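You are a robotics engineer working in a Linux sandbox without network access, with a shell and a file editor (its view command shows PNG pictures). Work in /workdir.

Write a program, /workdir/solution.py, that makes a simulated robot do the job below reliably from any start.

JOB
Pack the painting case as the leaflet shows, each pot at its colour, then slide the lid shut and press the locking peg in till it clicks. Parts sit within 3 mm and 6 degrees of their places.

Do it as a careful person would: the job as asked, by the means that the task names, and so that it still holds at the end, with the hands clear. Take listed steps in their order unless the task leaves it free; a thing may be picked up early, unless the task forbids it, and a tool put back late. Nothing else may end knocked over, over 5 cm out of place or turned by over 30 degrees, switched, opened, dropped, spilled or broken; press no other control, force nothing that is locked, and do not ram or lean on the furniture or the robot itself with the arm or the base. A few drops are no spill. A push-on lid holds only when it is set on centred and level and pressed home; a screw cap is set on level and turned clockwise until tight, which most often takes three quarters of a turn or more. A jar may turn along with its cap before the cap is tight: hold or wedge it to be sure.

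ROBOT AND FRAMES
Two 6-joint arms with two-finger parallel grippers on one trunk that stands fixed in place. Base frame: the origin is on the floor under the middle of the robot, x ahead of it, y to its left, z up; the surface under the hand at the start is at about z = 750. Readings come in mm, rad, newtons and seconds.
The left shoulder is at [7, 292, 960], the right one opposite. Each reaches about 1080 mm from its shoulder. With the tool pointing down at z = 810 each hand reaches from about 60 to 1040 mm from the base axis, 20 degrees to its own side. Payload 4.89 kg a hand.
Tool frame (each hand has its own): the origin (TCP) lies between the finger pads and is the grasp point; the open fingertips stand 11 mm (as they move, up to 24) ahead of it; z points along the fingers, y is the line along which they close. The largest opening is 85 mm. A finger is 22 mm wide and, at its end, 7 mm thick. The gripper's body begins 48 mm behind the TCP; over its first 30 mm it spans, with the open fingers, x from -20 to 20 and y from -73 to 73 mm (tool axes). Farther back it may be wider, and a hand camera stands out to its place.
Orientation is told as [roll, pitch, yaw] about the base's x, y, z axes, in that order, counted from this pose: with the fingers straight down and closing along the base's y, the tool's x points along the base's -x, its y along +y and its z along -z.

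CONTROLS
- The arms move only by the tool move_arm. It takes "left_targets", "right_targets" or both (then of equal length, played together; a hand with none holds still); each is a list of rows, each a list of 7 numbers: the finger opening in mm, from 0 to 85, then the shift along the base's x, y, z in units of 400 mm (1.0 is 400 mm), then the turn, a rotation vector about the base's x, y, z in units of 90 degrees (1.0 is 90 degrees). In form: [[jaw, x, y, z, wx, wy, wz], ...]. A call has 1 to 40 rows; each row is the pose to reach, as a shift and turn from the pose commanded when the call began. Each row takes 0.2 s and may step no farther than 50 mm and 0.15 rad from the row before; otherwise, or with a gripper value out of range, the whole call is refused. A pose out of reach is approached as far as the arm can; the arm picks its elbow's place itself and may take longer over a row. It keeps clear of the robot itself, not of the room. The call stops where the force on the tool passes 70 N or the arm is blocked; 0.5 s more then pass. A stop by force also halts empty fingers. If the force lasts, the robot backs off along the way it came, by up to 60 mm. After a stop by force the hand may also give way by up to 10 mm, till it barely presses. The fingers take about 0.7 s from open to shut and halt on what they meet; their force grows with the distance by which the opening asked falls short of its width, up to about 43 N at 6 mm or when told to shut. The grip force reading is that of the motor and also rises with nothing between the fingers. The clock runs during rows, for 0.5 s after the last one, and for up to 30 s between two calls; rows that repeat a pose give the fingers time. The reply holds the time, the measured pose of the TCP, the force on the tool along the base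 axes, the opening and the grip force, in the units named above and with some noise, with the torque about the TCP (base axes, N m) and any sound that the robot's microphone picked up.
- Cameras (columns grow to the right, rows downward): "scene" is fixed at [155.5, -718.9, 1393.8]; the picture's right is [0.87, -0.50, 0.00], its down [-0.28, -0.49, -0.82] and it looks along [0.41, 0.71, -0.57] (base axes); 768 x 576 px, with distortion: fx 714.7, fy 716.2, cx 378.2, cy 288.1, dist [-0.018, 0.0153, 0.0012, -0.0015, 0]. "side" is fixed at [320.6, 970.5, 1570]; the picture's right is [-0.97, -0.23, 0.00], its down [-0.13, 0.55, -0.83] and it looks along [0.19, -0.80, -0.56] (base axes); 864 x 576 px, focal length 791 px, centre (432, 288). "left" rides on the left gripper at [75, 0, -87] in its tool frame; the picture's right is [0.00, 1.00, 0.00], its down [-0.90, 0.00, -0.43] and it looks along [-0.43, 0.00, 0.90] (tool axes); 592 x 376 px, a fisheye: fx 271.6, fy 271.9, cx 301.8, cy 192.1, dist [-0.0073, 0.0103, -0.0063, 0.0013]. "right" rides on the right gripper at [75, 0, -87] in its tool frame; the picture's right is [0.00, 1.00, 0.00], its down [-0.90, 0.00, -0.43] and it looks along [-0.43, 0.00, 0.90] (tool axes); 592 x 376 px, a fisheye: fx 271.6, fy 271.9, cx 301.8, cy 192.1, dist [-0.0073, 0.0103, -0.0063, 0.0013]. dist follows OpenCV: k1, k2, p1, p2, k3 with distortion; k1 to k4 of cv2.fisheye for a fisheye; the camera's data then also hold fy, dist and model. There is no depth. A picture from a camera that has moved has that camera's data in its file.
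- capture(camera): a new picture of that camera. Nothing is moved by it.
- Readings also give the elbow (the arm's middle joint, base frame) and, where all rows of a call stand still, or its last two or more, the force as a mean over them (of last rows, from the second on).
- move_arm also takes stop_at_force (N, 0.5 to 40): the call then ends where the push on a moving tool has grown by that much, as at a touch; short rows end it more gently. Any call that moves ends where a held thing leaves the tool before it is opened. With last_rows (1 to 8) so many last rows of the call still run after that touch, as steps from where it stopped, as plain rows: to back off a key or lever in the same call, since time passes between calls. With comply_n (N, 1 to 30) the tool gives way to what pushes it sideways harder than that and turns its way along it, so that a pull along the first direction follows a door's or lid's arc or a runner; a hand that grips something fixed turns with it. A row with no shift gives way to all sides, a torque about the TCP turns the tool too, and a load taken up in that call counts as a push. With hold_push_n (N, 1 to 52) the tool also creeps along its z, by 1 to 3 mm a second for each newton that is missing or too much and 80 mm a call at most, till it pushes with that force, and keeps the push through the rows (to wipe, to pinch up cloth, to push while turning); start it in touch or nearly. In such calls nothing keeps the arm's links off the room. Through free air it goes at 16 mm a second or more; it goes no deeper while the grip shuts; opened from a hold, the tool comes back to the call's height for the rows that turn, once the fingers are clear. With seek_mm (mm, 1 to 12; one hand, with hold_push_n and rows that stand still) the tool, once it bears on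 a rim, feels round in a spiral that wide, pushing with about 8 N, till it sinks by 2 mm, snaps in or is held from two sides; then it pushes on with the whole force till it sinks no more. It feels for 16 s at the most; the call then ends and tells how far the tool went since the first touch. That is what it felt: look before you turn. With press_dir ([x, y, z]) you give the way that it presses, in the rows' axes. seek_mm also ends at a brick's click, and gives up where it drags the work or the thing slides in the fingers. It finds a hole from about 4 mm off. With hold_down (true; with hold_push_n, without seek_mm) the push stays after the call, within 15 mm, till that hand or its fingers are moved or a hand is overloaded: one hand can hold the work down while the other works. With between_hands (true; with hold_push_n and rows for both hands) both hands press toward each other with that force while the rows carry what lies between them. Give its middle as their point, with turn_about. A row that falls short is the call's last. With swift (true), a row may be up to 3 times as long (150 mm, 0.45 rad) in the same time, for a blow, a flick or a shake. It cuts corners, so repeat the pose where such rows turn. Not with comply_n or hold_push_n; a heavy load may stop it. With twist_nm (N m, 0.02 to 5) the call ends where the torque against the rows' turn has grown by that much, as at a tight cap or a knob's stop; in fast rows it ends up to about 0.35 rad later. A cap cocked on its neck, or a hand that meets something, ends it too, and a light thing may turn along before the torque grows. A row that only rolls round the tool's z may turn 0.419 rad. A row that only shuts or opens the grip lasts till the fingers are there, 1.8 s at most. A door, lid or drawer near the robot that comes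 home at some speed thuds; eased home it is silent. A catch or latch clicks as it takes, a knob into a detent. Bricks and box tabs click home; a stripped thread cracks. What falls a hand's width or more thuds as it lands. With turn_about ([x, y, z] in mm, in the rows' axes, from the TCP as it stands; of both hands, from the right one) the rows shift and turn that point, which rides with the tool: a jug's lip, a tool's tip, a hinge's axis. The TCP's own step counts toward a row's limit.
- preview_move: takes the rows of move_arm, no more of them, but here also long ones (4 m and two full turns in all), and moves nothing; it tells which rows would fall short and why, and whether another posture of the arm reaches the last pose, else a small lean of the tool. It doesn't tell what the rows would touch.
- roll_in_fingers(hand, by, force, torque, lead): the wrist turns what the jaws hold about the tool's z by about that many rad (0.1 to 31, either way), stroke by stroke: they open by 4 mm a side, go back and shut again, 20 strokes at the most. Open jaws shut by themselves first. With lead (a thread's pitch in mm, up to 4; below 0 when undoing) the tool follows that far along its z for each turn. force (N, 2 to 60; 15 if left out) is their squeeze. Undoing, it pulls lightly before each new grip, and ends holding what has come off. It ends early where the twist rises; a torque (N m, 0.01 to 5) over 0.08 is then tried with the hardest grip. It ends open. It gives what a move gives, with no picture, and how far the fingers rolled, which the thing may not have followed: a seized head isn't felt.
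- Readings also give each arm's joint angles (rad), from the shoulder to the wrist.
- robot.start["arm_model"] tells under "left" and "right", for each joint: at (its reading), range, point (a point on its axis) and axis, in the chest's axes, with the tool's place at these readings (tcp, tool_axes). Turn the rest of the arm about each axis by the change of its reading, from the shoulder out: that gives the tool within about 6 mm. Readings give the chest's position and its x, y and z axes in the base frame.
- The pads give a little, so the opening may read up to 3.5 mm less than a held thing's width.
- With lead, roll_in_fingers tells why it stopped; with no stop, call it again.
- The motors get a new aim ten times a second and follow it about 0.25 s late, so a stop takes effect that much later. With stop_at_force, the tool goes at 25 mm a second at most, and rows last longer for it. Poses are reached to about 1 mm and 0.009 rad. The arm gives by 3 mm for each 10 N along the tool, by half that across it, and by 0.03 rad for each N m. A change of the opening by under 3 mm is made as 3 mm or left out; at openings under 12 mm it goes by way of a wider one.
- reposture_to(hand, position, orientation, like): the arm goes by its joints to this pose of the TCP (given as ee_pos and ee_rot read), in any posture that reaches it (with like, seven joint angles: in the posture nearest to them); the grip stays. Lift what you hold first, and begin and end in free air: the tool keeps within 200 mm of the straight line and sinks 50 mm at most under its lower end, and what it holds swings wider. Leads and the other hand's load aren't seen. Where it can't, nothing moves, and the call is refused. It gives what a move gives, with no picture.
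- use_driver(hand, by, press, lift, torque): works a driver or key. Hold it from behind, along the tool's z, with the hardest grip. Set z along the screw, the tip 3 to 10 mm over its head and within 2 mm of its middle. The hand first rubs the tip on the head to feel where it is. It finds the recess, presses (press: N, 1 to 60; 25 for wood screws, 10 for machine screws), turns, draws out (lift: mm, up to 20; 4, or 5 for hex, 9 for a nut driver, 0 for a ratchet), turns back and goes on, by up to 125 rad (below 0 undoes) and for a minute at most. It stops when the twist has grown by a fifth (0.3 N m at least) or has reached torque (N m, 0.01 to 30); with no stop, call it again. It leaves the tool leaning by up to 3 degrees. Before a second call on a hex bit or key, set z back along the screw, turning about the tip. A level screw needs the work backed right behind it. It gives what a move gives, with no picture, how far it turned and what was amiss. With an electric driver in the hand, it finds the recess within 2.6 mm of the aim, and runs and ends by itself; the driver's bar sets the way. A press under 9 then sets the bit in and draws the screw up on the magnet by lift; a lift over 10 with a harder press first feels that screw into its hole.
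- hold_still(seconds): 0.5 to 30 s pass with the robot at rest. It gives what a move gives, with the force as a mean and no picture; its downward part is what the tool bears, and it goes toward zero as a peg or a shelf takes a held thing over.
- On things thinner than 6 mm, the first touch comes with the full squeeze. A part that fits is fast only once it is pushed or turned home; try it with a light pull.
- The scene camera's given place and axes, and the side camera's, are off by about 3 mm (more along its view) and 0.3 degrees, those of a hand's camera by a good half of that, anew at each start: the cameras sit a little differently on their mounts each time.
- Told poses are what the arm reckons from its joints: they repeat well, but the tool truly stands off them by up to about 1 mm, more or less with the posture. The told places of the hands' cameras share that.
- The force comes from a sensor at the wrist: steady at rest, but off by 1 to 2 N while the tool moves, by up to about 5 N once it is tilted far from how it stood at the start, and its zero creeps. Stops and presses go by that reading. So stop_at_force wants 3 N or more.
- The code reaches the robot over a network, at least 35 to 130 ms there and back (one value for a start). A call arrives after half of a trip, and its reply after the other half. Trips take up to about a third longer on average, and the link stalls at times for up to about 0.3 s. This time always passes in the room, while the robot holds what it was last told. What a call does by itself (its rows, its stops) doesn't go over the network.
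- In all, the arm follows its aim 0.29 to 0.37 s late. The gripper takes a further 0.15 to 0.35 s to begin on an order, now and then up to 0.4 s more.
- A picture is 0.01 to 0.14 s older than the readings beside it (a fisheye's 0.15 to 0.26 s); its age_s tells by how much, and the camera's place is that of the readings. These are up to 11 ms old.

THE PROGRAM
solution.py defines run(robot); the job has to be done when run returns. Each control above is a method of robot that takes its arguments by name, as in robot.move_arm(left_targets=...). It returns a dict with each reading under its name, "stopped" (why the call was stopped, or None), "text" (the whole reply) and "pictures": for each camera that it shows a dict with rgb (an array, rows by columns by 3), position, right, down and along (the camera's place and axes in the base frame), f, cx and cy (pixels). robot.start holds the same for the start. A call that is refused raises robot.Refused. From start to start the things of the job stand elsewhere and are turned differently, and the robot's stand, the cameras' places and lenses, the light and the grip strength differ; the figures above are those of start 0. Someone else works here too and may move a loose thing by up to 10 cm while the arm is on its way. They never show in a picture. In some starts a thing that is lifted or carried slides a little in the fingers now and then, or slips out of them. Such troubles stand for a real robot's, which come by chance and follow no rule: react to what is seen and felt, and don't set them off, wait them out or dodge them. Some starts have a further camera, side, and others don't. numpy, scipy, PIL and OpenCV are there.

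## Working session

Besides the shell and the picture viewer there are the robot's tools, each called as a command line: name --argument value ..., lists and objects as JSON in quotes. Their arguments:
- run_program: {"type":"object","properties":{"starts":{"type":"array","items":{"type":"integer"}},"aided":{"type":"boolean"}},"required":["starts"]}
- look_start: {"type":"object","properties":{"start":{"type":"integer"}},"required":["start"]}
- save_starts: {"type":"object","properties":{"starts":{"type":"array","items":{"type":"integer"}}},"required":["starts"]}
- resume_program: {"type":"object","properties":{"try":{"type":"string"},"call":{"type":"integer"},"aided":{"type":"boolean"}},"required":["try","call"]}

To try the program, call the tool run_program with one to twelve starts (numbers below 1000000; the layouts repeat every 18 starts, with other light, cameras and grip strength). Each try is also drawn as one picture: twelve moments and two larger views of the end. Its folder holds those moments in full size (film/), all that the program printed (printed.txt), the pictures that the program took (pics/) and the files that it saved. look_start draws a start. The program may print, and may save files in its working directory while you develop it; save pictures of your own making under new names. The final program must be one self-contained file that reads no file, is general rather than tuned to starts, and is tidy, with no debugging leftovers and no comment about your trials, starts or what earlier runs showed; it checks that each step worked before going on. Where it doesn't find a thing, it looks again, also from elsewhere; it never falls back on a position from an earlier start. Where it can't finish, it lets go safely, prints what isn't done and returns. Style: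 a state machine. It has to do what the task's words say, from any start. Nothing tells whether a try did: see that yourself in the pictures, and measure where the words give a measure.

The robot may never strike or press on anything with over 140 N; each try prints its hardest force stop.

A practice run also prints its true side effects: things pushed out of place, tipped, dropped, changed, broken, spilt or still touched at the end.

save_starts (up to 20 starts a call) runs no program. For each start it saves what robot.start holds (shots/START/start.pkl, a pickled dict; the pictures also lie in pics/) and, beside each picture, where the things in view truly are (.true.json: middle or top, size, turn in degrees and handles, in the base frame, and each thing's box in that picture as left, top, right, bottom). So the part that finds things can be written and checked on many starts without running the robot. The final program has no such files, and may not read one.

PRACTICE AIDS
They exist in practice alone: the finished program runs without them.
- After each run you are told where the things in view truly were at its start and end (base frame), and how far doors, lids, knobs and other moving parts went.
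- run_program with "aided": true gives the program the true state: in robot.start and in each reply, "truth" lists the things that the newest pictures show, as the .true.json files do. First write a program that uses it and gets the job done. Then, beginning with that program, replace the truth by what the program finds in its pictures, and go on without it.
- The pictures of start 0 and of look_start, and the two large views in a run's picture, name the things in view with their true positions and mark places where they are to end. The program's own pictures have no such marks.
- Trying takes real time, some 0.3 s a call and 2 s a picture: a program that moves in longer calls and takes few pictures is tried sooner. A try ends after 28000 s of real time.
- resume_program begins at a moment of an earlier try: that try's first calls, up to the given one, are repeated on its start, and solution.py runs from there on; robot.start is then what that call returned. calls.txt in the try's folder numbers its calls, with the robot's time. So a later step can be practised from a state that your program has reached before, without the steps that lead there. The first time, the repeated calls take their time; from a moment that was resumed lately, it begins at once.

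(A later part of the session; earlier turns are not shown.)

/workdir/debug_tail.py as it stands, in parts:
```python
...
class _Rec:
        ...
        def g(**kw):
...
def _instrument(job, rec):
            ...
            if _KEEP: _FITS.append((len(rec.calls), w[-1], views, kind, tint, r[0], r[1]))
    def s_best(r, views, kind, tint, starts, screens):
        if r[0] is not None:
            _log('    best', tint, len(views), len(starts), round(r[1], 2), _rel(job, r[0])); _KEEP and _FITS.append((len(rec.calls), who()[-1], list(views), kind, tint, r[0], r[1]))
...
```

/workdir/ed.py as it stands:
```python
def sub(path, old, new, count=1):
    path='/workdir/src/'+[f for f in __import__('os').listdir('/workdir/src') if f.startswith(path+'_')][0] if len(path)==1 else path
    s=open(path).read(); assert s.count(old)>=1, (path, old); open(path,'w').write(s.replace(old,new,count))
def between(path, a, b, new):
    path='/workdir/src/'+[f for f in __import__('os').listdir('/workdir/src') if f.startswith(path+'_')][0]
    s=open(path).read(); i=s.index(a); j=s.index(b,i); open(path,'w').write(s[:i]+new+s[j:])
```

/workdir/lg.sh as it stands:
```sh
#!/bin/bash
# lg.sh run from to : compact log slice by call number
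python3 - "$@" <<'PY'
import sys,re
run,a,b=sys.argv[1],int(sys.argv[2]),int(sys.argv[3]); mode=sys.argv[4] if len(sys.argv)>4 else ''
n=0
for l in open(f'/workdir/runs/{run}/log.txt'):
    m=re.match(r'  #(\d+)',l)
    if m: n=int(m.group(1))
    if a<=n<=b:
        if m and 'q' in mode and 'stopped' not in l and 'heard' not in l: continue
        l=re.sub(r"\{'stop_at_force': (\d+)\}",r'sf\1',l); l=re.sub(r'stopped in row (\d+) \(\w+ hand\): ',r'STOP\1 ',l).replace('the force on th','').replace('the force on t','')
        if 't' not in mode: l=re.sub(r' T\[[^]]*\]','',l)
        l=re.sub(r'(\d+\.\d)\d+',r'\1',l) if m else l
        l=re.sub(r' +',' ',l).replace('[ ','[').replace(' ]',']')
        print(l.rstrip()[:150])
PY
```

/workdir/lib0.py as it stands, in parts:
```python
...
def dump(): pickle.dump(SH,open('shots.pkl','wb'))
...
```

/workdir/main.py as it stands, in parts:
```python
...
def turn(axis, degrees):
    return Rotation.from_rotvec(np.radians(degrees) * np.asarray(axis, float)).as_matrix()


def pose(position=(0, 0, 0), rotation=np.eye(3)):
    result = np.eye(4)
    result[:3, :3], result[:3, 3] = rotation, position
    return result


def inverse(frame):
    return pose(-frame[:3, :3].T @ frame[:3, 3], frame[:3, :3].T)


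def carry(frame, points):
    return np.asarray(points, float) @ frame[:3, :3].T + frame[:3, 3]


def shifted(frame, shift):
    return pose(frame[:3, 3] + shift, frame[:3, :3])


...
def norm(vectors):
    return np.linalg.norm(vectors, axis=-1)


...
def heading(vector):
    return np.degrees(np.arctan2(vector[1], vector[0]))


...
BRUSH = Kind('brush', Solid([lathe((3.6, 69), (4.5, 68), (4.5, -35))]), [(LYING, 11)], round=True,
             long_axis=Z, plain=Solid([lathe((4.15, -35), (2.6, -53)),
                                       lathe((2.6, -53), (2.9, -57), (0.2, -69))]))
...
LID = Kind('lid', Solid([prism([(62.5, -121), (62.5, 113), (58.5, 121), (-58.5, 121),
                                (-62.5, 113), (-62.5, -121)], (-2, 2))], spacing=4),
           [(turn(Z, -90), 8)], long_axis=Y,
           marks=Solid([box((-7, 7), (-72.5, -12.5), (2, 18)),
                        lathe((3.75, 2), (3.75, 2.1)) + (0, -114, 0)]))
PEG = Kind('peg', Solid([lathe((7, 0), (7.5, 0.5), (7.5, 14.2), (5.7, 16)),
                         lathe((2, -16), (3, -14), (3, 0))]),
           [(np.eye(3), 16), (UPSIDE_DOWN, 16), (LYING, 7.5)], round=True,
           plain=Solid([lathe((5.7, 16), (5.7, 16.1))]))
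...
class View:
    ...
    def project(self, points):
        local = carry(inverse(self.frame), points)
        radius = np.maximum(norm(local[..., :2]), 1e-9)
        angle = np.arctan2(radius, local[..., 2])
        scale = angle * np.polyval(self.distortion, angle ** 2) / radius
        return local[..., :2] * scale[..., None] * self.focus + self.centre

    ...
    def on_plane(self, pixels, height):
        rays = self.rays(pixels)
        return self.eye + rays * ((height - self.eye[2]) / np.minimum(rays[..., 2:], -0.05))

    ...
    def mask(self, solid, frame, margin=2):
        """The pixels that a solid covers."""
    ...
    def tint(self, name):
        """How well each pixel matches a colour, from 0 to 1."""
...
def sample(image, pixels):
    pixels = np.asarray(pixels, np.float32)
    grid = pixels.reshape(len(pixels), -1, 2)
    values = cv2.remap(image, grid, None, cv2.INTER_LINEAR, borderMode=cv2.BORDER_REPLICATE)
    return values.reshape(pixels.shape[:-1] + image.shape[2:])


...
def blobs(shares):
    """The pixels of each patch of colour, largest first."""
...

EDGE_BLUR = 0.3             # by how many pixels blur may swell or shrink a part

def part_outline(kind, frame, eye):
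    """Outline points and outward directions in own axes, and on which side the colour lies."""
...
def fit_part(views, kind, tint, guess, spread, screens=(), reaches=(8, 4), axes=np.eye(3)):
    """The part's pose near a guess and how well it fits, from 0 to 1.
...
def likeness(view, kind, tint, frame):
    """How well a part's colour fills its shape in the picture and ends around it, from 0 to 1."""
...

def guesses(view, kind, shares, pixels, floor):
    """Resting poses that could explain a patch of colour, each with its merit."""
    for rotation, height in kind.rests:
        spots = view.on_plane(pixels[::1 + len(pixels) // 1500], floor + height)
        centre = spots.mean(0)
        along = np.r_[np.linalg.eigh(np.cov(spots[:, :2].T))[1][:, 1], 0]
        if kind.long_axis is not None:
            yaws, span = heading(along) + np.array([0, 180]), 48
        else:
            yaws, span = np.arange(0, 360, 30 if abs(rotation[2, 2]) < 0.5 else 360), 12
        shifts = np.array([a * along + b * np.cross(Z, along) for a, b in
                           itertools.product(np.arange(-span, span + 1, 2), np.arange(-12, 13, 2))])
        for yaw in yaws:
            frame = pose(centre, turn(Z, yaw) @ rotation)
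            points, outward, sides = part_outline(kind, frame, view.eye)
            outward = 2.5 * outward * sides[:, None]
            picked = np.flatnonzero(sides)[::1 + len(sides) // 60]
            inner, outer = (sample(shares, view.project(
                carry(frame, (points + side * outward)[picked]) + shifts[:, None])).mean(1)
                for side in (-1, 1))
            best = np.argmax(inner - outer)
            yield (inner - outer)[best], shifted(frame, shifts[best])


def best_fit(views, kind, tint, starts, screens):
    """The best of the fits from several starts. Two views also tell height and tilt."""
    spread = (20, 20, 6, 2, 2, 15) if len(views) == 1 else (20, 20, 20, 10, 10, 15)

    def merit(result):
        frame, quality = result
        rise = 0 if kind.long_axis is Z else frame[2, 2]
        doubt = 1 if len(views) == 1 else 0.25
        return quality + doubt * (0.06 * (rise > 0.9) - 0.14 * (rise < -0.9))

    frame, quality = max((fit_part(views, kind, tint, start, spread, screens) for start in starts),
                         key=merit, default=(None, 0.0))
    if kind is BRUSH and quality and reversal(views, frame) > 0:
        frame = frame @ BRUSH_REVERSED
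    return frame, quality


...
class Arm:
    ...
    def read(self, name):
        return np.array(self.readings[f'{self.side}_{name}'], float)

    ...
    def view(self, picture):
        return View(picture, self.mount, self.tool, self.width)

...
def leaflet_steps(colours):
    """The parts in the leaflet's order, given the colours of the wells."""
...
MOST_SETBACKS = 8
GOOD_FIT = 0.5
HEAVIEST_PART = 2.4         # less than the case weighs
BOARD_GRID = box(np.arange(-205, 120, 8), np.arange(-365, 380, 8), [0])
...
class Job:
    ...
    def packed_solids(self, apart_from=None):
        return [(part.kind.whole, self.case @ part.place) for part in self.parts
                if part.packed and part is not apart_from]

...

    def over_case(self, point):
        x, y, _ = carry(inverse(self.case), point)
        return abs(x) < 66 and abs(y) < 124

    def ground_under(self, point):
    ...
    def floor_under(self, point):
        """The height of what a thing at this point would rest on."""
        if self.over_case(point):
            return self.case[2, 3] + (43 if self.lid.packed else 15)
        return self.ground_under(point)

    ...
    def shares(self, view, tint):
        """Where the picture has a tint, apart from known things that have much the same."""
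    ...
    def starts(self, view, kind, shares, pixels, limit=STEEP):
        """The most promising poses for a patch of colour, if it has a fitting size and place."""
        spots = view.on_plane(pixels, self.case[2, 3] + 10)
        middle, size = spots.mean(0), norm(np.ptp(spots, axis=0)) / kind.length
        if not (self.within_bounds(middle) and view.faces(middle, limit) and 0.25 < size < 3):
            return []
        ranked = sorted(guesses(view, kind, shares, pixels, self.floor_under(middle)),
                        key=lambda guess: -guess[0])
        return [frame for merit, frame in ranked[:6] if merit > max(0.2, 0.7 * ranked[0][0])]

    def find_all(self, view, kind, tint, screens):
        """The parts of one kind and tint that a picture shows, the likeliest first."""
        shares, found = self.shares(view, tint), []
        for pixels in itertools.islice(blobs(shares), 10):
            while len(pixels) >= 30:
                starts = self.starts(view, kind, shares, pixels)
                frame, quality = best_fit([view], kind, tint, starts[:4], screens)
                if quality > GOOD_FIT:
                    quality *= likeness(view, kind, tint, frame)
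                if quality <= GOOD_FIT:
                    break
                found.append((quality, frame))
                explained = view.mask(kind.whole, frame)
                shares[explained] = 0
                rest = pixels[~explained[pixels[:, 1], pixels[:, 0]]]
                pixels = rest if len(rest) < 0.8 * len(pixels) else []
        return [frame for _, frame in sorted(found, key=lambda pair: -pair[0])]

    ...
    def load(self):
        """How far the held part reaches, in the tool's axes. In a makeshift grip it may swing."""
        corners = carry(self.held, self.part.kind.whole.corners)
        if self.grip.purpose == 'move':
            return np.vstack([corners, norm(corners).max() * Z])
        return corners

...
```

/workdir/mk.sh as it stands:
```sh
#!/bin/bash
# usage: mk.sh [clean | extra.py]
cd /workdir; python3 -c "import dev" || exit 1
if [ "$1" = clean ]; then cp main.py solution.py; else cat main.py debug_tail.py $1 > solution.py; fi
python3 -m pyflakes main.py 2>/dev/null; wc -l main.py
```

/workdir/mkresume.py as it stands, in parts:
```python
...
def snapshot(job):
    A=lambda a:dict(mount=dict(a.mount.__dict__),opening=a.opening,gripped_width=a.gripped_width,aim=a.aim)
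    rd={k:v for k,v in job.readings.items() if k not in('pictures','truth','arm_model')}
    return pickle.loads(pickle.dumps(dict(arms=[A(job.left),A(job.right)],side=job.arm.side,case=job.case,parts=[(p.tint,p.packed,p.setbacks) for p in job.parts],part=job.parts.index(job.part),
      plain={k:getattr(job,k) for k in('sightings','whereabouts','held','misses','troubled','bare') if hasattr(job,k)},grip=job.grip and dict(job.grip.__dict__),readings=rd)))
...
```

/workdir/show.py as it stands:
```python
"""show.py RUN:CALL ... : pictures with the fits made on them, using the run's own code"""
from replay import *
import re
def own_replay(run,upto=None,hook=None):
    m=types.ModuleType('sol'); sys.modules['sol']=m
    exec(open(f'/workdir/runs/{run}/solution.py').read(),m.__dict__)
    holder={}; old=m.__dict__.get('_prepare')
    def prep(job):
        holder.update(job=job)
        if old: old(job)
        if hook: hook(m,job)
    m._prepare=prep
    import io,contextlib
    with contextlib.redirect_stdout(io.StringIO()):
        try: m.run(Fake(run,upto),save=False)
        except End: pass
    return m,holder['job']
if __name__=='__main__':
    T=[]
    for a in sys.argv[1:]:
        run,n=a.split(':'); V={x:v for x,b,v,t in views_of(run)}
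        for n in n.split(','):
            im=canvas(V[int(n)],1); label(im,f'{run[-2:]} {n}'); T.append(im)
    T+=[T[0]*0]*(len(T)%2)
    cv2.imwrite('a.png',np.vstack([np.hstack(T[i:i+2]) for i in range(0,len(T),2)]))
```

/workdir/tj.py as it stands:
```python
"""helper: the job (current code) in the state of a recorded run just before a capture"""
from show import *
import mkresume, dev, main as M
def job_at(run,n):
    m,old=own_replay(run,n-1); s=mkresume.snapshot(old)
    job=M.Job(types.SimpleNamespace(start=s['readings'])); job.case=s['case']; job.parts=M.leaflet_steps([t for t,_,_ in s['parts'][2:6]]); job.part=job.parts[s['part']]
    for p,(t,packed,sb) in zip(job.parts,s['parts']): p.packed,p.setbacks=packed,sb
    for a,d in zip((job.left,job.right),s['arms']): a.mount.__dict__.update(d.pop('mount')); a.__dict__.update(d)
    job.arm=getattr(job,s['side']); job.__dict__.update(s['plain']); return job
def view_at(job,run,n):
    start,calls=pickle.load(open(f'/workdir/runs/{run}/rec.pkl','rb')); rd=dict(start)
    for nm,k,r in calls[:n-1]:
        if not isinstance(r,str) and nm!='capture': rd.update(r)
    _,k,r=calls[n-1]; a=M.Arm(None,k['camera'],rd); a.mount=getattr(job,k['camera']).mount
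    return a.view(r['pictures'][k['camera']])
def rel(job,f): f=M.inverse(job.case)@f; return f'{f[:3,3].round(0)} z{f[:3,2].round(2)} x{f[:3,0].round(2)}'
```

```bash
cd /workdir && cat > e.py <<'E'
from ed import *
between('f', "def guesses(", "def best_fit(", '''def best_shift(view, kind, shares, frame, shifts):
    """The shift that puts most colour just inside the outline and least outside, and its merit."""
    points, outward, sides = part_outline(kind, frame, view.eye)
    outward = 2.5 * outward * sides[:, None]
    picked = np.flatnonzero(sides)[::1 + len(sides) // 60]
    inner, outer = (sample(shares, view.project(
        carry(frame, (points + side * outward)[picked]) + shifts[:, None])).mean(1)
        for side in (-1, 1))
    return (inner - outer).max(), shifted(frame, shifts[np.argmax(inner - outer)])


def guesses(view, kind, shares, pixels, floor, may_lean):
    """Resting poses that could explain a patch of colour, each with its merit."""
    for rotation, height in kind.rests:
        spots = view.on_plane(pixels[::1 + len(pixels) // 1500], floor + height)
        along = np.r_[np.linalg.eigh(np.cov(spots[:, :2].T))[1][:, 1], 0]
        variants = [(0, 0)]
        if kind.long_axis is not None:
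            yaws, span = heading(along) + np.array([0, 180]), 48
            if may_lean:
                variants = list(itertools.product((0, -4, 4), (0, -21, 21)))
        else:
            yaws, span = np.arange(0, 360, 30 if abs(rotation[2, 2]) < 0.5 else 360), 12
        shifts = np.array([a * along + b * np.cross(Z, along) for a, b in
                           itertools.product(np.arange(-span, span + 1, 2), np.arange(-12, 13, 2))])
        for yaw in yaws:
            options = []
            for skew, lean in variants:
                frame = pose(spots.mean(0) + abs(lean) / 2 * Z,
                             turn(Z, yaw + skew) @ turn(Y, lean) @ rotation)
                merit, frame = best_shift(view, kind, shares, frame, shifts)
                options.append((merit - abs(lean) / 700, frame))
            yield max(options, key=lambda option: option[0])


''')
between('f', "def best_fit(", "    if kind is BRUSH and quality", '''def best_fit(views, kind, tint, starts, screens, strict=False):
    """The best of the fits from several starts. Two views also tell height and tilt."""
    spread = (20, 20, 6, 2, 2, 15) if len(views) == 1 else (20, 20, 20, 10, 10, 15)

    def fit(start):
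        frame, quality = fit_part(views, kind, tint, start, spread, screens)
        if strict and quality > GOOD_FIT:
            quality *= likeness(views[0], kind, tint, frame)
        return frame, quality

    def merit(result):
        frame, quality = result
        rise = 0 if kind.long_axis is Z else frame[2, 2]
        doubt = 1 if len(views) == 1 else 0.25
        return quality > GOOD_FIT, quality + doubt * (0.06 * (rise > 0.9) - 0.14 * (rise < -0.9))

    frame, quality = max(map(fit, starts), key=merit, default=(None, 0.0))
''')
sub('f', "EDGE_BLUR = 0.3 ", "GOOD_FIT = 0.5\nEDGE_BLUR = 0.3 ")
sub('i', "GOOD_FIT = 0.5\n", "")
sub('i', """                frame, quality = best_fit([view], kind, tint, starts[:4], screens)
                if quality > GOOD_FIT:
                    quality *= likeness(view, kind, tint, frame)
""", """                frame, quality = best_fit([view], kind, tint, starts[:4], screens, strict=True)
""")
sub('i', """        ranked = sorted(guesses(view, kind, shares, pixels, self.floor_under(middle)),
                        key=lambda guess: -guess[0])
""", """        may_lean = self.troubled and self.over_case(middle, margin=kind.length / 2)
        ranked = sorted(guesses(view, kind, shares, pixels, self.floor_under(middle), may_lean),
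                        key=lambda guess: -guess[0])
""")
sub('i', """    def over_case(self, point):
        x, y, _ = carry(inverse(self.case), point)
        return abs(x) < 66 and abs(y) < 124
""", """    def over_case(self, point, margin=0):
        x, y, _ = carry(inverse(self.case), point)
        return abs(x) < 66 + margin and abs(y) < 124 + margin
""")
E
python3 e.py && sed -i 's/def s_best(r, views, kind, tint, starts, screens):/def s_best(r, views, kind, tint, starts, screens, **k):/' debug_tail.py && ./mk.sh && cat > mkset.py <<'E'
"""collect (job state, first survey view) after each drop, with the pose measured afterwards"""
from tj import *
import glob,re
out=[]
for f in sorted(sum([glob.glob(f'runs/{a}*/log.txt') for a in sys.argv[2:]],[])):
    run=f.split('/')[1]; L=open(f).read()
    if 'INJECTED' not in L and 'slipped' not in L: continue
    items=[]
    def hook(m,job):
        scan,rec,gr=job.scan,job.recover,job.grasp; st={}
        def recover():
            st['fresh']=job.arm.opening==0 and job.arm.gripped_width is None; return rec()
        def sc(view):
            if st.pop('fresh',0): items.append(dict(run=run,n=len(job.robot.calls),snap=mkresume.snapshot(job),pose=None))
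            return scan(view)
        def grasp():
            if items and items[-1]['pose'] is None: items[-1]['pose']=job.whereabouts
            return gr()
        job.scan,job.recover,job.grasp=sc,recover,grasp
    own_replay(run,None,hook); out+=items; print(run,len(items),flush=True)
pickle.dump(out,open(sys.argv[1],'wb'))
E
(python3 mkset.py set_a.pkl 024 > o1.txt 2>&1 &) ; python3 mkset.py set_b.pkl 029 > o2.txt 2>&1; sleep 45; cat o1.txt o2.txt | tr '\n' ' '
```

```text
1792 main.pyShell command timed out.
Tool interaction exceeded 880.0 seconds.
```

```bash

```

```text
(no output)
```

```bash
cd /workdir; cat o1.txt o2.txt | tr '\n' ' '; ls -la set_*.pkl; ps aux | grep python | head; free -m
```

```text
agent    21222  0.0  0.0   4320  2668 ?        S    12:40   0:00 grep python
               total        used        free      shared  buff/cache   available
Mem:            3984         265        3813          13          59        3719
Swap:              0           0           0ls: cannot access 'set_*.pkl': No such file or directory
```

```bash
cd /workdir && mkdir -p sets && cat > mksets.sh <<'E'
#!/bin/bash
for r in "$@"; do for d in runs/$r*; do n=$(basename $d); [ -f sets/$n.pkl ] || timeout 200 python3 mkset.py sets/$n.pkl $n; done; done
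E
chmod +x mksets.sh; sed -i "s/        scan,rec,gr=job.scan/        m._KEEP=False; scan,rec,gr=job.scan/" mkset.py; (timeout 560 ./mksets.sh 029 024 2>&1 | tr '\n' ' ')
```

```text
029_start59 1 029_start60 4 029_start61 4 029_start62 2 029_start63 1 029_start64 4 029_start65 5 029_start66 5 024_start51 3 024_start52 3 024_start53 3 024_start54 1 024_start56 2 024_start57 3 024_start58 3 
```

```bash
cd /workdir && cat >> tj.py <<'E'
def job_of(s):
    job=M.Job(types.SimpleNamespace(start=s['readings'])); job.case=s['case']; job.parts=M.leaflet_steps([t for t,_,_ in s['parts'][2:6]]); job.part=job.parts[s['part']]
    for p,(t,packed,sb) in zip(job.parts,s['parts']): p.packed,p.setbacks=packed,sb
    for a,d in zip((job.left,job.right),s['arms']): a.mount.__dict__.update(d.pop('mount')); a.__dict__.update(d)
    job.arm=getattr(job,s['side']); job.__dict__.update(s['plain']); return job
E
cat > t20.py <<'E'
from tj import *
import glob,time
for f in sorted(glob.glob('sets/*.pkl')):
    for it in pickle.load(open(f,'rb')):
        job=job_of(it['snap']); v=view_at(job,it['run'],it['n']); p=job.part; t=time.time()
        if len(sys.argv)>1 and p.kind.name not in sys.argv[1:]: continue
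        fs=job.find_all(v,p.kind,p.tint,[(M.CASE,job.case),*job.packed_solids()])
        d=[M.norm(g[:3,3]-it['pose'][:3,3]).round() for g in fs] if it['pose'] is not None else [rel(job,g) for g in fs]
        print(it['run'][:3]+it['run'][9:],it['n'],p.name,*d,'%.0fs'%(time.time()-t),end=' | ',flush=True)
E
timeout 500 python3 t20.py
```

```text
02451 68 blue pot 8.0 0s | 02451 157 green pot 11.0 0s | 02451 234 brush 8.0 0s | 02452 35 rib 4.0 1s | 02452 189 candle 10.0 1s | 02452 286 brush 3.0 0s | 02453 51 rib 2.0 1s | 02453 81 blue pot 4.0 0s | 02453 205 lid 2.0 0s | 02454 98 yellow pot 4.0 0s | 02456 48 rib 3.0 1s | 02456 61 rib 4.0 1s | 02457 162 brush 2.0 0s | 02457 192 lid 0s | 02457 250 peg 8.0 0s | 02458 54 rib 5.0 1s | 02458 166 candle 5.0 0s | 02458 196 brush 1.0 0s | 02959 205 peg 9.0 0s | 02960 35 rib 8.0 81.0 1s | 02960 63 rib 6.0 1s | 02960 121 yellow pot 1.0 0s | 02960 199 brush 15.0 0s | 02961 74 blue pot 14.0 0s | 02961 167 green pot 14.0 0s | 02961 213 candle 3.0 0s | 02961 303 peg 5.0 0s | 02962 83 red pot 6.0 0s | 02962 210 brush 5.0 0s | 02963 51 rib [ 28. 104.  38.] z[-0.01 -0.    1.  ] x[1.   0.07 0.01] 1s | 02964 51 rib 25.0 1s | 02964 105 yellow pot 5.0 0s | 02964 179 candle 3.0 0s | 02964 263 peg 7.0 0s | 02965 34 rib 5.0 51.0 1s | 02965 95 red pot 4.0 0s | 02965 110 red pot 9.0 0s | 02965 168 yellow pot 4.0 0s | 02965 315 peg 10.0 0s | 02966 35 rib 277.0 5.0 1s | 02966 69 rib 2.0 1s | 02966 185 candle 1.0 0s | 02966 238 lid 1.0 0s | 02966 271 peg 0s | 
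```

```bash
cd /workdir && timeout 100 python3 show.py 024_start57:192,196 029_start66:271,273; ./lg.sh 024_start57 190 206 | grep "pink\|^>\|!!\|capt"; ./lg.sh 029_start66 268 280 | grep -v "^>"
```

```text
 #192 capture right
 best pink 1 1 0.86 [-59.23 -151.5 38.76] z[0.01 -0.29 0.96] x[1. 0.02 -0.]
> search lid
> locate lid
 #194 capture right
 best pink 1 3 0.81 [-58.55 -151.84 37.8] z[0.01 -0.3 0.95] x[1. 0.02 -0.01]
 #196 capture right
 best pink 2 4 0.24 [-58.58 -151.87 37.64] z[0.01 -0.3 0.95] x[1. 0.02 -0.01]
!! lid: it is not where it was last seen
> recover lid
 #198 capture right
 best pink 1 1 0.87 [-122.33 -215.63 19.31] z[0.19 0.01 0.98] x[0.96 0.18 -0.19]
> search lid
> locate lid
 #200 capture right
 best pink 1 2 0.82 [-122.22 -216.12 18.82] z[0.2 -0. 0.98] x[0.96 0.18 -0.2]
 #202 capture right
 best pink 2 4 0.8 [-122.41 -215.95 18.48] z[0.2 -0.01 0.98] x[0.96 0.18 -0.19]
> grasp lid
> align lid
 #268 531.4 r1 p[-0.0 -187.8 111.9] r[0.1 0.1 -90.1] F[0.3, 0.1, 0.6] w0.0
!! INJECTED peg 10 19
 #269 533.0 r1 p[-0.0 -187.8 111.9] r[0.1 0.1 -90.1] F[0.1, 0.1, 0.4] w28.9
 #270 537.0 r16 p[-0.3 -187.9 215.3] r[0.2 0.1 -0.1] F[0.2, -0.2, -0.1] w85.1
 #271 capture right
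 best brass 1 2 0.37 [21.14 -188.51 11.33] z[-0. -0.02 1.] x[1. 0.05 0.]
 #272 539.2 r6 p[29.6 -260.1 215.2] r[0.2 0.0 -0.1] F[-0.1, -0.1, 0.4] w85.1
 #273 capture right
 best brass 1 2 0.56 [23.42 -190.54 10.28] z[-0.03 0.01 1.] x[1. -0.06 0.03]
 #274 541.7 r7 p[-74.6 -240.6 215.2] r[0.2 0.1 -0.1] F[0.3, -0.1, 0.2] w85.1
 #275 capture right
 best brass 1 4 0.32 [21.41 -189.86 1.25] z[-0.99 0.13 0.] x[-0. 0. -1.]
 #276 544.2 r7 p[-169.7 -239.8 214.9] r[0.2 0.1 -0.1] F[0.1, 0.0, 0.6] w85.1
 #277 capture right
 best brass 1 4 0.65 [24.71 -187.52 -1.04] z[1. -0.06 -0.07] x[-0.07 0. -1.]
 #278 547.7 r10 p[28.2 -132.6 126.1] r[-0.0 0. -3.5] F[0.0, 0.0, 0.3] w85.1
 #279 capture right
 best brass 1 6 0.74 [21.57 -191.83 -6.96] z[1. -0.05 -0.01] x[-0.01 -0. -1.]
 #280 550.4 r6 p[21.6 -192.1 91.6] r[0.1 0.1 -2.8] F[0.2, 0.2, 0.5] w28.9
```

View /workdir/a.png

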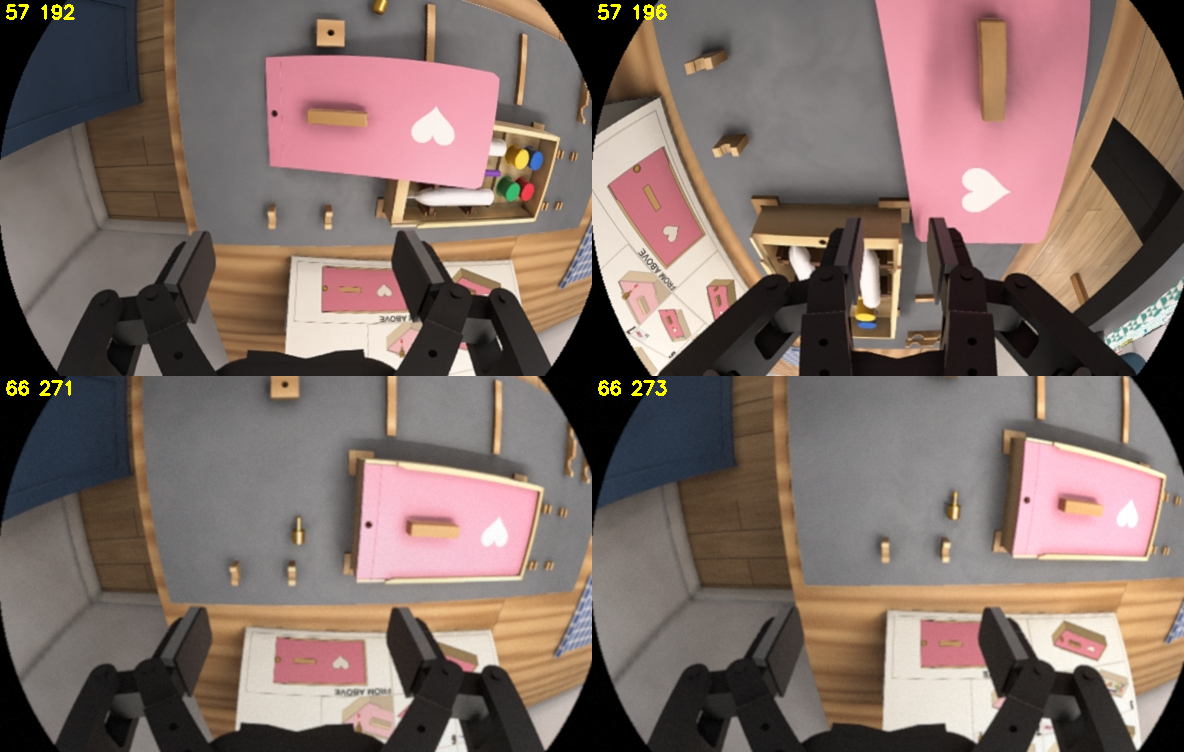

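```bash
cd /workdir && cat > t21.py <<'E'
from tj import *
T=[]
for spec in sys.argv[1:]:
    run,n=spec.split(':'); it=[i for i in pickle.load(open(f'sets/{run}.pkl','rb')) if i['n']==int(n)][0]
    job=job_of(it['snap']); v=view_at(job,run,it['n']); p=job.part; sh=job.shares(v,p.tint); screens=[(M.CASE,job.case),*job.packed_solids()]
    c=v.project(it['pose'][:3,3]); h=int(p.kind.length*0.7)+10
    T+=[cv2.resize(cv2.getRectSubPix(im.astype(np.uint8),(2*h,2*h),tuple(map(float,c))),(300,300),interpolation=cv2.INTER_CUBIC) for im in (v.rgb[...,::-1],np.dstack([sh*255]*3))]
    px=min(M.blobs(sh),key=lambda px:M.norm(px-c).min()); mid=v.on_plane(px,job.case[2,3]+10).mean(0); print('true',rel(job,it['pose']))
    for merit,f in sorted(M.guesses(v,p.kind,sh,px,job.floor_under(mid),job.over_case(mid,p.kind.length/2)),key=lambda g:-g[0])[:6]:
        g,q=M.fit_part([v],p.kind,p.tint,f,(20,20,6,2,2,15),screens)
        print('  %.2f'%merit,rel(job,f).split(' x')[0],'->','%.2f'%q,'like %.2f'%M.likeness(v,p.kind,p.tint,g),rel(job,g).split(' x')[0])
cv2.imwrite('a.png',np.hstack(T))
E
timeout 200 python3 t21.py 024_start57:192 029_start66:271
```

```text
true [-122. -216.   18.] z[ 0.2  -0.01  0.98] x[ 0.96  0.18 -0.19]
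  0.35 [ -61. -160.   19.] z[-0.01  0.36  0.93] -> 0.40 like 0.13 [ -61. -155.    8.] z[0.01 0.27 0.96]
  0.32 [ -63. -148.    8.] z[0. 0. 1.] -> 0.58 like 0.78 [ -59. -151.   38.] z[ 0.01 -0.28  0.96]
true [  18. -188.    6.] z[ 1.   -0.08 -0.06] x[-0.07 -0.1  -0.99]
  0.41 [  25. -187.   16.] z[-0.  0. -1.] -> 0.54 like 0.50 [  24. -189.   15.] z[ 0.03 -0.01 -1.  ]
  0.37 [  21. -186.   16.] z[ 0. -0.  1.] -> 0.37 like 0.49 [  21. -189.   11.] z[-0.   -0.02  1.  ]
  0.27 [  33. -191.    7.] z[ 1.  0. -0.] -> 0.30 like 0.13 [  35. -194.   10.] z[ 1.  -0.1 -0. ]
  0.24 [  15. -192.    7.] z[-1. -0.  0.] -> 0.33 like 0.19 [  17. -192.    4.] z[-1.    0.09  0.01]
  0.22 [  24. -179.    7.] z[ 0. -1. -0.] -> 0.17 like 0.35 [  28. -180.    0.] z[ 0.03 -1.   -0.01]
  0.21 [  16. -180.    7.] z[-0.5   0.87  0.  ] -> 0.05 like 0.05 [  13. -180.    3.] z[-0.84  0.55  0.01]
```

View /workdir/a.png

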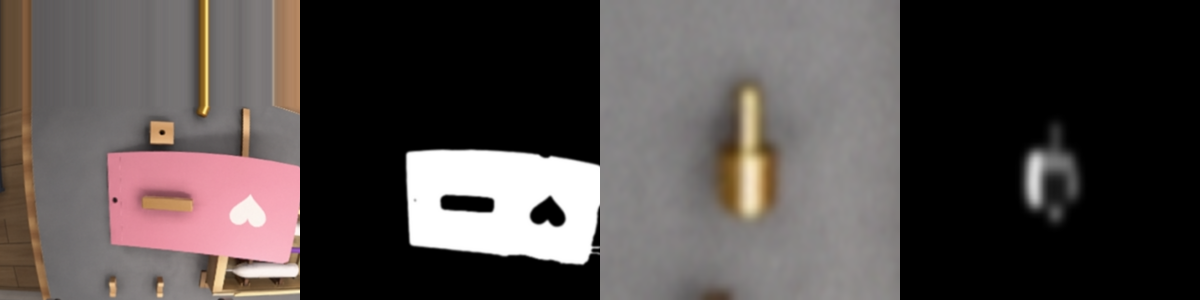

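```bash
cd /workdir && cat > mkpeg.py <<'E'
"""per run: job state and views of the peg's first survey + its measured pose"""
from tj import *
run=sys.argv[1]; items=[]; res={}
def hook(m,job):
    m._KEEP=False; scan=job.scan
    def sc(view):
        items.append(dict(run=run,n=len(job.robot.calls),snap=mkresume.snapshot(job),pose=None)); scan(view)
        if len(items)==2: raise End()
    job.scan=sc
own_replay(run,30,hook); pickle.dump(items,open(f'surveys/{run}.pkl','wb'))
E
mkdir -p surveys; for d in runs/015* runs/016* runs/019* runs/024* runs/029*; do timeout 60 python3 mkpeg.py $(basename $d); done; ls surveys | wc -l
cat > t22.py <<'E'
from tj import *
import glob,time
T=[]
for f in sorted(glob.glob('surveys/*.pkl')):
    it=pickle.load(open(f,'rb'))[0]; job=job_of(it['snap']); v=view_at(job,it['run'],it['n']); res=[]
    old=M.best_fit
    def bf(views,kind,*a,**k):
        r=old(views,kind,*a,**k)
        if r[0] is not None: res.append((kind.name,a[0],r[1],r[0]))
        return r
    M.best_fit=bf; job.scan(v); M.best_fit=old
    pegs=sorted([r for r in res if r[0]=='peg'],key=lambda r:-r[2]); pots=sorted(r[2] for r in res if r[0]=='pot' and r[2]>0.3)
    print(it['run'][9:],' '.join('%.2f(%.0f)'%(r[2],r[3][2,2]) for r in pegs[:2]),'pots %.2f'%min(pots),len(pots),'brush',*['%.2f'%r[2] for r in res if r[0]=='brush'],end=' | ',flush=True)
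    if pegs:
        c=v.project(pegs[0][3][:3,3]); T.append(np.vstack([cv2.resize(cv2.getRectSubPix(im.astype(np.uint8),(50,50),tuple(map(float,c))),(100,100),interpolation=cv2.INTER_CUBIC) for im in (v.rgb[...,::-1],np.dstack([v.tint('brass')*255]*3))]))
T+=[T[0]*0]*(-len(T)%11); cv2.imwrite('a.png',np.vstack([np.hstack(T[i:i+11]) for i in range(0,len(T),11)]))
E
timeout 280 python3 t22.py
```

```text
32
35 0.84(-1) 0.37(1) pots 0.34 4 brush 0.77 | 36 0.86(-1) pots 0.81 4 brush 0.74 | 37 0.70(1) pots 0.78 4 brush 0.81 | 38 0.73(1) pots 0.85 4 brush 0.74 | 39 0.68(1) pots 0.78 4 brush 0.77 | 40 0.78(1) pots 0.35 5 brush 0.69 | 41 0.71(1) pots 0.84 4 brush 0.73 | 42 0.70(1) pots 0.82 4 brush 0.77 | 43 0.89(-1) pots 0.79 4 brush 0.74 | 44 0.79(1) pots 0.30 5 brush 0.77 | 45 0.77(1) pots 0.82 4 brush 0.66 | 46 0.78(1) pots 0.46 5 brush 0.75 | 47 0.90(-1) pots 0.74 4 brush 0.74 | 48 0.71(1) pots 0.81 4 brush 0.71 | 49 0.62(1) pots 0.82 4 brush 0.71 | 50 0.81(-1) pots 0.82 4 brush 0.73 | 51 0.64(1) pots 0.34 5 brush 0.69 | 52 0.69(1) pots 0.78 4 brush 0.78 | 53 0.89(-1) pots 0.81 4 brush 0.70 | 54 0.67(1) pots 0.83 4 brush 0.73 | 55 0.73(1) pots 0.79 4 brush 0.71 | 56 0.79(1) pots 0.84 4 brush 0.73 | 57 0.75(1) pots 0.82 4 brush 0.78 | 58 0.71(1) pots 0.54 5 brush 0.75 | 59 0.62(1) pots 0.82 4 brush 0.79 | 60 0.92(-1) pots 0.81 4 brush 0.76 | 61 0.94(-1) pots 0.34 5 brush 0.80 | 62 0.72(1) pots 0.31 5 brush 0.80 | 63 0.71(1) pots 0.80 4 brush 0.78 | 64 0.69(1) pots 0.33 5 brush 0.81 | 65 0.92(-1) pots 0.80 4 brush 0.76 | 66 0.71(1) pots 0.81 4 brush 0.69 | 
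```

View /workdir/a.png

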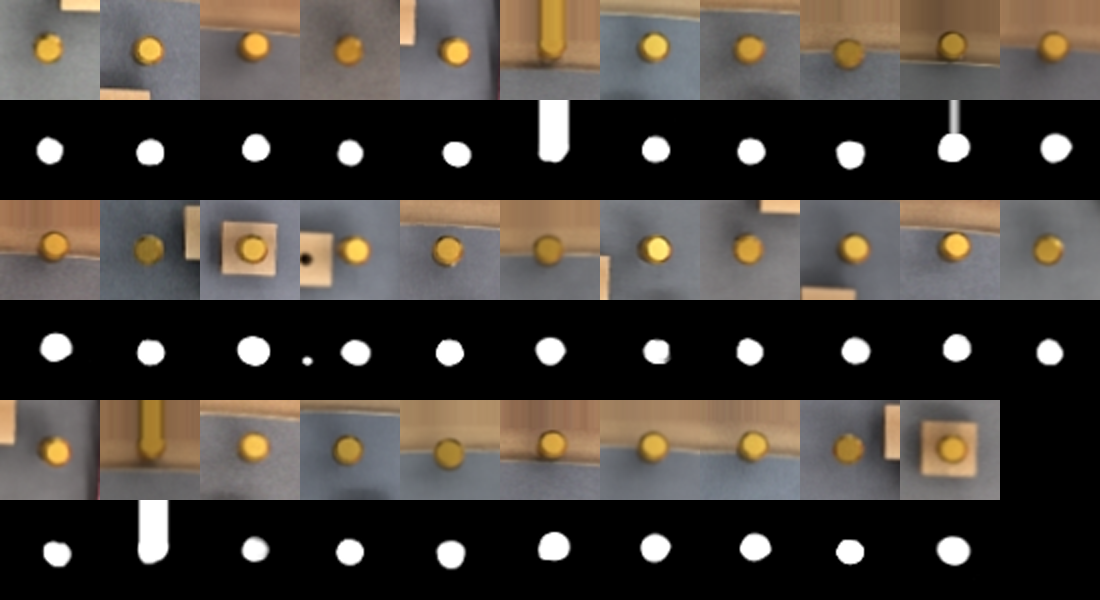

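```bash
cd /workdir && cat > t23.py <<'E'
from tj import *
import glob
T=[]
for f in sorted(glob.glob('sets/*.pkl')):
    for it in pickle.load(open(f,'rb')):
        job=job_of(it['snap'])
        if job.part.kind is not M.PEG or abs(it['pose'][2,2])>0.5: continue
        v=view_at(job,it['run'],it['n']); fr,q=M.fit_part([v],M.PEG,'brass',it['pose'],(2,2,.1,.1,.1,2)); c=v.project(fr[:3,3])
        m=v.mask(M.PEG.body,fr,0)&(v.tint('brass')<0.5); h,s,b=(ch[m] for ch in v.colour); k=s>0.12
        print(it['run'],m.sum(),'hue',np.percentile(h[k],[10,50,90]).round(),'sat',np.percentile(s[k],[10,50,90]).round(2),'val',np.percentile(b[k],[10,50,90]).round(2))
        T.append(np.vstack([cv2.resize(cv2.getRectSubPix(im.astype(np.uint8),(60,60),tuple(map(float,c))),(240,240),interpolation=cv2.INTER_CUBIC) for im in (v.rgb[...,::-1],np.dstack([v.tint('brass')*255]*3))]))
        for name,pt in (('plywood',(0,121,48)),('block',(-71,-129,10))):
            px=v.project(M.carry(job.case,pt)); print('    ',name,[round(float(M.sample(ch,px[None])[0]),2) for ch in v.colour],end='')
        print()
cv2.imwrite('a.png',np.hstack(T))
E
timeout 280 python3 t23.py
```

```text
024_start57 135 hue [36. 38. 41.] sat [0.22 0.44 0.65] val [0.61 0.85 1.05]
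     plywood [34.73, 0.31, 1.67]     block [33.47, 0.42, 1.42]
029_start59 247 hue [ 9. 22. 37.] sat [0.32 0.45 0.6 ] val [1.16 1.51 1.7 ]
     plywood [48.52, 0.24, 1.76]     block [34.53, 0.42, 1.37]
029_start66 261 hue [32. 39. 45.] sat [0.21 0.31 0.55] val [0.79 1.1  1.69]
     plywood [38.82, 0.3, 1.71]     block [33.58, 0.42, 1.43]
```

View /workdir/a.png

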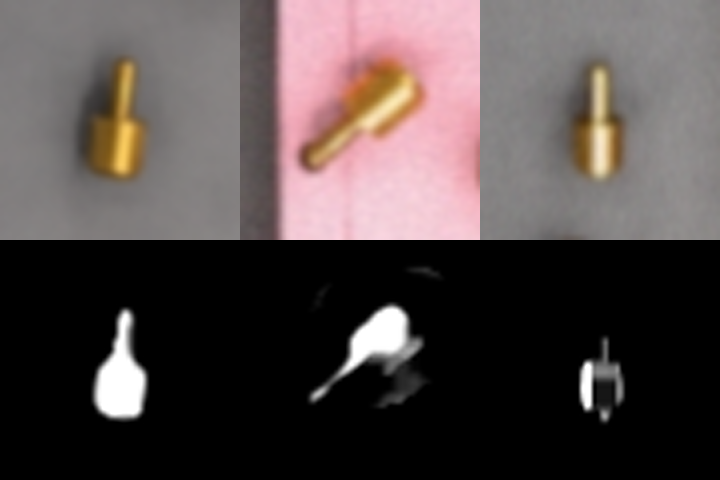

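```bash
cd /workdir && cat > e.py <<'E'
from ed import *
sub('i', """        may_lean = self.troubled and self.over_case(middle, margin=kind.length / 2)
""", """        may_lean = self.troubled and kind is not LID and self.over_case(middle, kind.length / 2)
""")
E
python3 e.py; ./mk.sh drop.py; timeout 100 python3 t20.py lid; echo; ./lg.sh 029_start64 178 206 | grep -v "best [^w]"; ./lg.sh 029_start65 314 340 | grep -v "best [^b]"
```

```text
1792 main.py
02453 205 lid 1.0 0s | 02457 192 lid 93.0 0s | 02966 238 lid 1.0 0s | 
 #178 329.0 l16 p[-148.4 213.7 213.7] r[0.1 0. -0.2] F[-0.3, -0.2, 0.1] w85.2
 #179 capture left
 best white 1 2 0.93 [-166.66 221.24 14.04] z[-0.07 1. 0.03] x[-0. 0.03 -1.]
> search candle
> locate candle
 #180 333.4 l16 p[-112.5 231.2 113.0] r[-0.1 -1.6 93.6] F[-0.1, -0.6, 0.9] w85.2
 #181 capture left
 best white 1 4 0.92 [-167.39 220.51 17.35] z[-0.09 0.99 0.08] x[-0.01 0.08 -1.]
 #182 335.5 l6 p[-168.3 223.9 80.2] r[0.1 -4.3 95.3] F[0.5, -0.2, 0.9] w36.0
 #183 capture left
 best white 2 6 0.88 [-167.41 220.48 16.74] z[-0.09 0.99 0.1] x[-0.02 0.1 -0.99]
> grasp candle
 #184 339.1 l10 p[-167.6 226.0 38.3] r[0.2 -6.0 94.6] F[0.9, -0.5, 1.3] w36.0 sf5 STOP10
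 #185 339.9 l1 p[-168.7 226.6 38.2] r[0.2 -6.0 94.6] F[0.2, -0.2, 1.0] w36.0
 #186 341.1 l3 p[-168.6 223.1 79.7] r[-0.1 -5.7 94.7] F[0.5, -0.4, 0.3] w36.0
!! candle: the fingers met something on their way down
> recover candle
 #187 345.2 l17 p[-168.7 221.6 213.2] r[-0.4 0. -0.1] F[0.1, -0.3, 0.0] w85.2
 #188 capture left
 best white 1 2 0.91 [-165.23 220.31 8.51] z[-0.06 0.99 0.09] x[-0. 0.09 -1.]
 best white 1 1 0.21 [-200.27 278.88 16.4] z[0.16 -0.99 0.01] x[0. -0.01 -1.]
> search candle
> locate candle
 #189 349.7 l17 p[-110.9 227.0 113.7] r[0.1 -4.9 93.1] F[0.0, -0.4, 0.5] w85.2
 #190 capture left
 best white 1 4 0.92 [-167.2 219.91 17.31] z[-0.1 0.99 0.14] x[-0.02 0.14 -0.99]
 #191 351.9 l6 p[-167.7 213.2 79.1] r[-0.2 -8.0 95.5] F[0.2, -0.3, 0.6] w36.0
 #192 capture left
 best white 2 6 0.89 [-167.34 219.5 16.57] z[-0.09 0.98 0.18] x[0.24 0.19 -0.95]
> grasp candle
 #193 355.6 l11 p[-168.4 218.0 36.6] r[-0.3 -10.0 95.] F[0.0, -1.0, 1.4] w36.0 sf5 STOP11
 #194 356.5 l1 p[-168.3 218.0 36.7] r[-0.3 -10.0 95.1] F[-0.4, -0.4, 1.3] w36.0
 #195 357.7 l3 p[-166.9 209.7 78.5] r[0.1 -10.2 94.4] F[0.2, -0.2, 0.2] w36.0
!! candle: the fingers met something on their way down
> recover candle
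 #196 362.0 l18 p[-167.9 219.6 213.0] r[0.2 -0.0 -0.5] F[-0.1, -0.1, -0.1] w84.8
 #197 capture left
 best white 1 2 0.92 [-165.53 220.41 9.45] z[-0.06 1. 0.08] x[-0. 0.08 -1.]
 best white 1 1 0.2 [-203.78 279.47 14.35] z[0.1 -0.99 0.01] x[0. -0.01 -1.]
> search candle
> locate candle
 #198 366.6 l17 p[-111.0 226.5 113.2] r[0.2 -4.7 92.9] F[0.3, -0.1, 0.7] w84.8
 #199 capture left
 best white 1 4 0.91 [-167.39 219.96 17.41] z[-0.1 0.99 0.14] x[-0.02 0.14 -0.99]
 #200 368.8 l6 p[-167.4 219.6 80.4] r[0.1 -8.0 95.2] F[0.3, -0.1, 0.8] w36.5
 #201 capture left
 best white 2 6 0.88 [-167.26 219.54 17.19] z[-0.09 0.98 0.17] x[0.14 0.18 -0.97]
> grasp candle
 #202 372.6 l11 p[-167.4 224.1 37.9] r[0.1 -10.0 94.8] F[0.4, -0.1, 1.3] w36.5 sf5 STOP11
 #203 373.9 l1 p[-167.0 224.0 38.6] r[0. -10.0 94.8] F[1.1, -0.5, 3.2] w21.5
> lift candle
> align candle
 #204 375.6 l5 p[-167.5 224.1 93.7] r[0.1 -10.0 94.8] F[0.1, -0.7, -0.4] w21.5
 #205 379.4 l16 p[-33.0 -18.8 86.8] r[8.8 0. 89.5] F[-0.4, 0.0, 0.1] w21.5
 #206 capture left
 fit white 0.78 [0.21 -0.08 0.02] [0. 0.01 -0.05]
 fit white 0.85 [0.36 -0.07 1.54] [0. -1.06 -0.03]
 case 0.98 [-0.17 -0.51 -0.07 0.04]
> insert candle
 #314 633.1 r16 p[-135.5 -234.3 215.7] r[-0.4 0.1 -0.4] F[-0.6, 0.8, -0.8] w85.3
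 #315 capture right
 best brass 1 2 0.68 [-100.17 -214.54 6.18] z[-0.03 -0.01 1.] x[1. 0.01 0.03]
> search peg
> locate peg
 #316 637.4 r16 p[-48.2 -214.1 128.8] r[1.8 0.2 -90.0] F[-0.4, -0.4, 0.2] w85.3
 #317 capture right
 best brass 1 4 0.91 [-104.47 -217.57 6.35] z[0.02 0.02 -1.] x[1. 0.02 0.02]
 #318 640.1 r8 p[-105.7 -180.4 93.8] r[0.9 -28.5 -90.5] F[-0.1, 1.3, -0.1] w28.3
 #319 capture right
 best brass 2 6 0.84 [-101.98 -214.05 16.41] z[-0. -0.01 -1.] x[1. -0.06 -0.]
> grasp peg
 #320 644.3 r15 p[-102.7 -193.4 35.2] r[0. -30.8 -90.1] F[-0.8, 1.8, -1.2] w28.3 sf5 STOP15 the force on
 #321 645.3 r1 p[-102.9 -193.1 35.5] r[0.1 -30.8 -90.1] F[-1.2, 1.9, -1.4] w28.3
 #322 646.6 r3 p[-102.3 -175.0 68.4] r[0.1 -30.8 -90.1] F[-1.4, 1.7, -2.4] w28.8
!! peg: the fingers met something on their way down
> recover peg
 #323 647.6 r1 p[-102.3 -175.1 93.2] r[0.1 -30.7 -90.0] F[-1.2, 1.9, -1.7] w28.3
 #324 652.4 r20 p[-102.6 -213.6 214.8] r[0.1 0.2 -0.2] F[-0.1, 0.6, -0.3] w85.3
 #325 capture right
 best brass 1 2 0.67 [-100.42 -214.4 7.36] z[-0.02 0. 1.] x[1. -0.01 0.02]
> search peg
> locate peg
 #326 656.6 r16 p[-47.8 -214.1 127.9] r[1.0 0.1 -90.0] F[0.0, 0.1, 0.5] w85.3
 #327 capture right
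 best brass 1 4 0.89 [-102.92 -215.03 13.65] z[0. 0.01 -1.] x[1. 0.08 0.]
 #328 659.9 r11 p[-115.9 -179.3 92.8] r[0.4 -29.2 -70.1] F[-0.8, 1.5, -0.6] w28.8
 #329 capture right
 best brass 2 7 0.89 [-102.19 -214.04 16.42] z[-0. -0.01 -1.] x[1. 0.08 -0.]
> grasp peg
 #330 664.0 r16 p[-110.5 -190.8 42.7] r[-0.4 -30.0 -69.7] F[-0.4, 1.4, -1.7] w28.8 sf5 STOP14 the force on
 #331 664.9 r1 p[-110.5 -190.7 42.7] r[-0.4 -30.0 -69.9] F[-0.5, 1.3, -1.3] w28.8
 #332 666.2 r2 p[-116. -177.4 67.5] r[-0.2 -30.7 -69.9] F[-1.1, 1.9, -1.4] w28.8
!! peg: the fingers met something on their way down
> recover peg
 #333 667.1 r1 p[-116. -177.7 93.] r[-0.2 -30.6 -69.9] F[-0.6, 1.3, -2.3] w28.8
 #334 671.3 r17 p[-102.9 -213.7 214.8] r[0.1 -0.1 -0.5] F[-0.8, -0.1, -0.6] w84.8
 #335 capture right
 best brass 1 2 0.64 [-101.03 -214.81 8.] z[-0.02 0.02 1.] x[1. -0.02 0.02]
> search peg
> locate peg
 #336 675.5 r16 p[-48.2 -213.6 128.3] r[1.0 -1.4 -90.0] F[-0.7, 0.0, -0.2] w84.8
 #337 capture right
 best brass 1 4 0.93 [-103.12 -215.36 12.89] z[0.01 0.02 -1.] x[1. -0.02 0.01]
 #338 678.8 r11 p[-91.1 -180.3 93.6] r[0.2 -29.1 -110.0] F[-0.6, 1.5, -0.8] w28.8
 #339 capture right
 best brass 2 6 0.84 [-102.16 -214.18 16.11] z[0. 0.01 -1.] x[1. -0.04 0.]
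> grasp peg
 #340 683.0 r15 p[-97.7 -199.9 28.9] r[0.1 -29.5 -110.0] F[-1.3, 1.5, 0.4] w28.8 sf5
```

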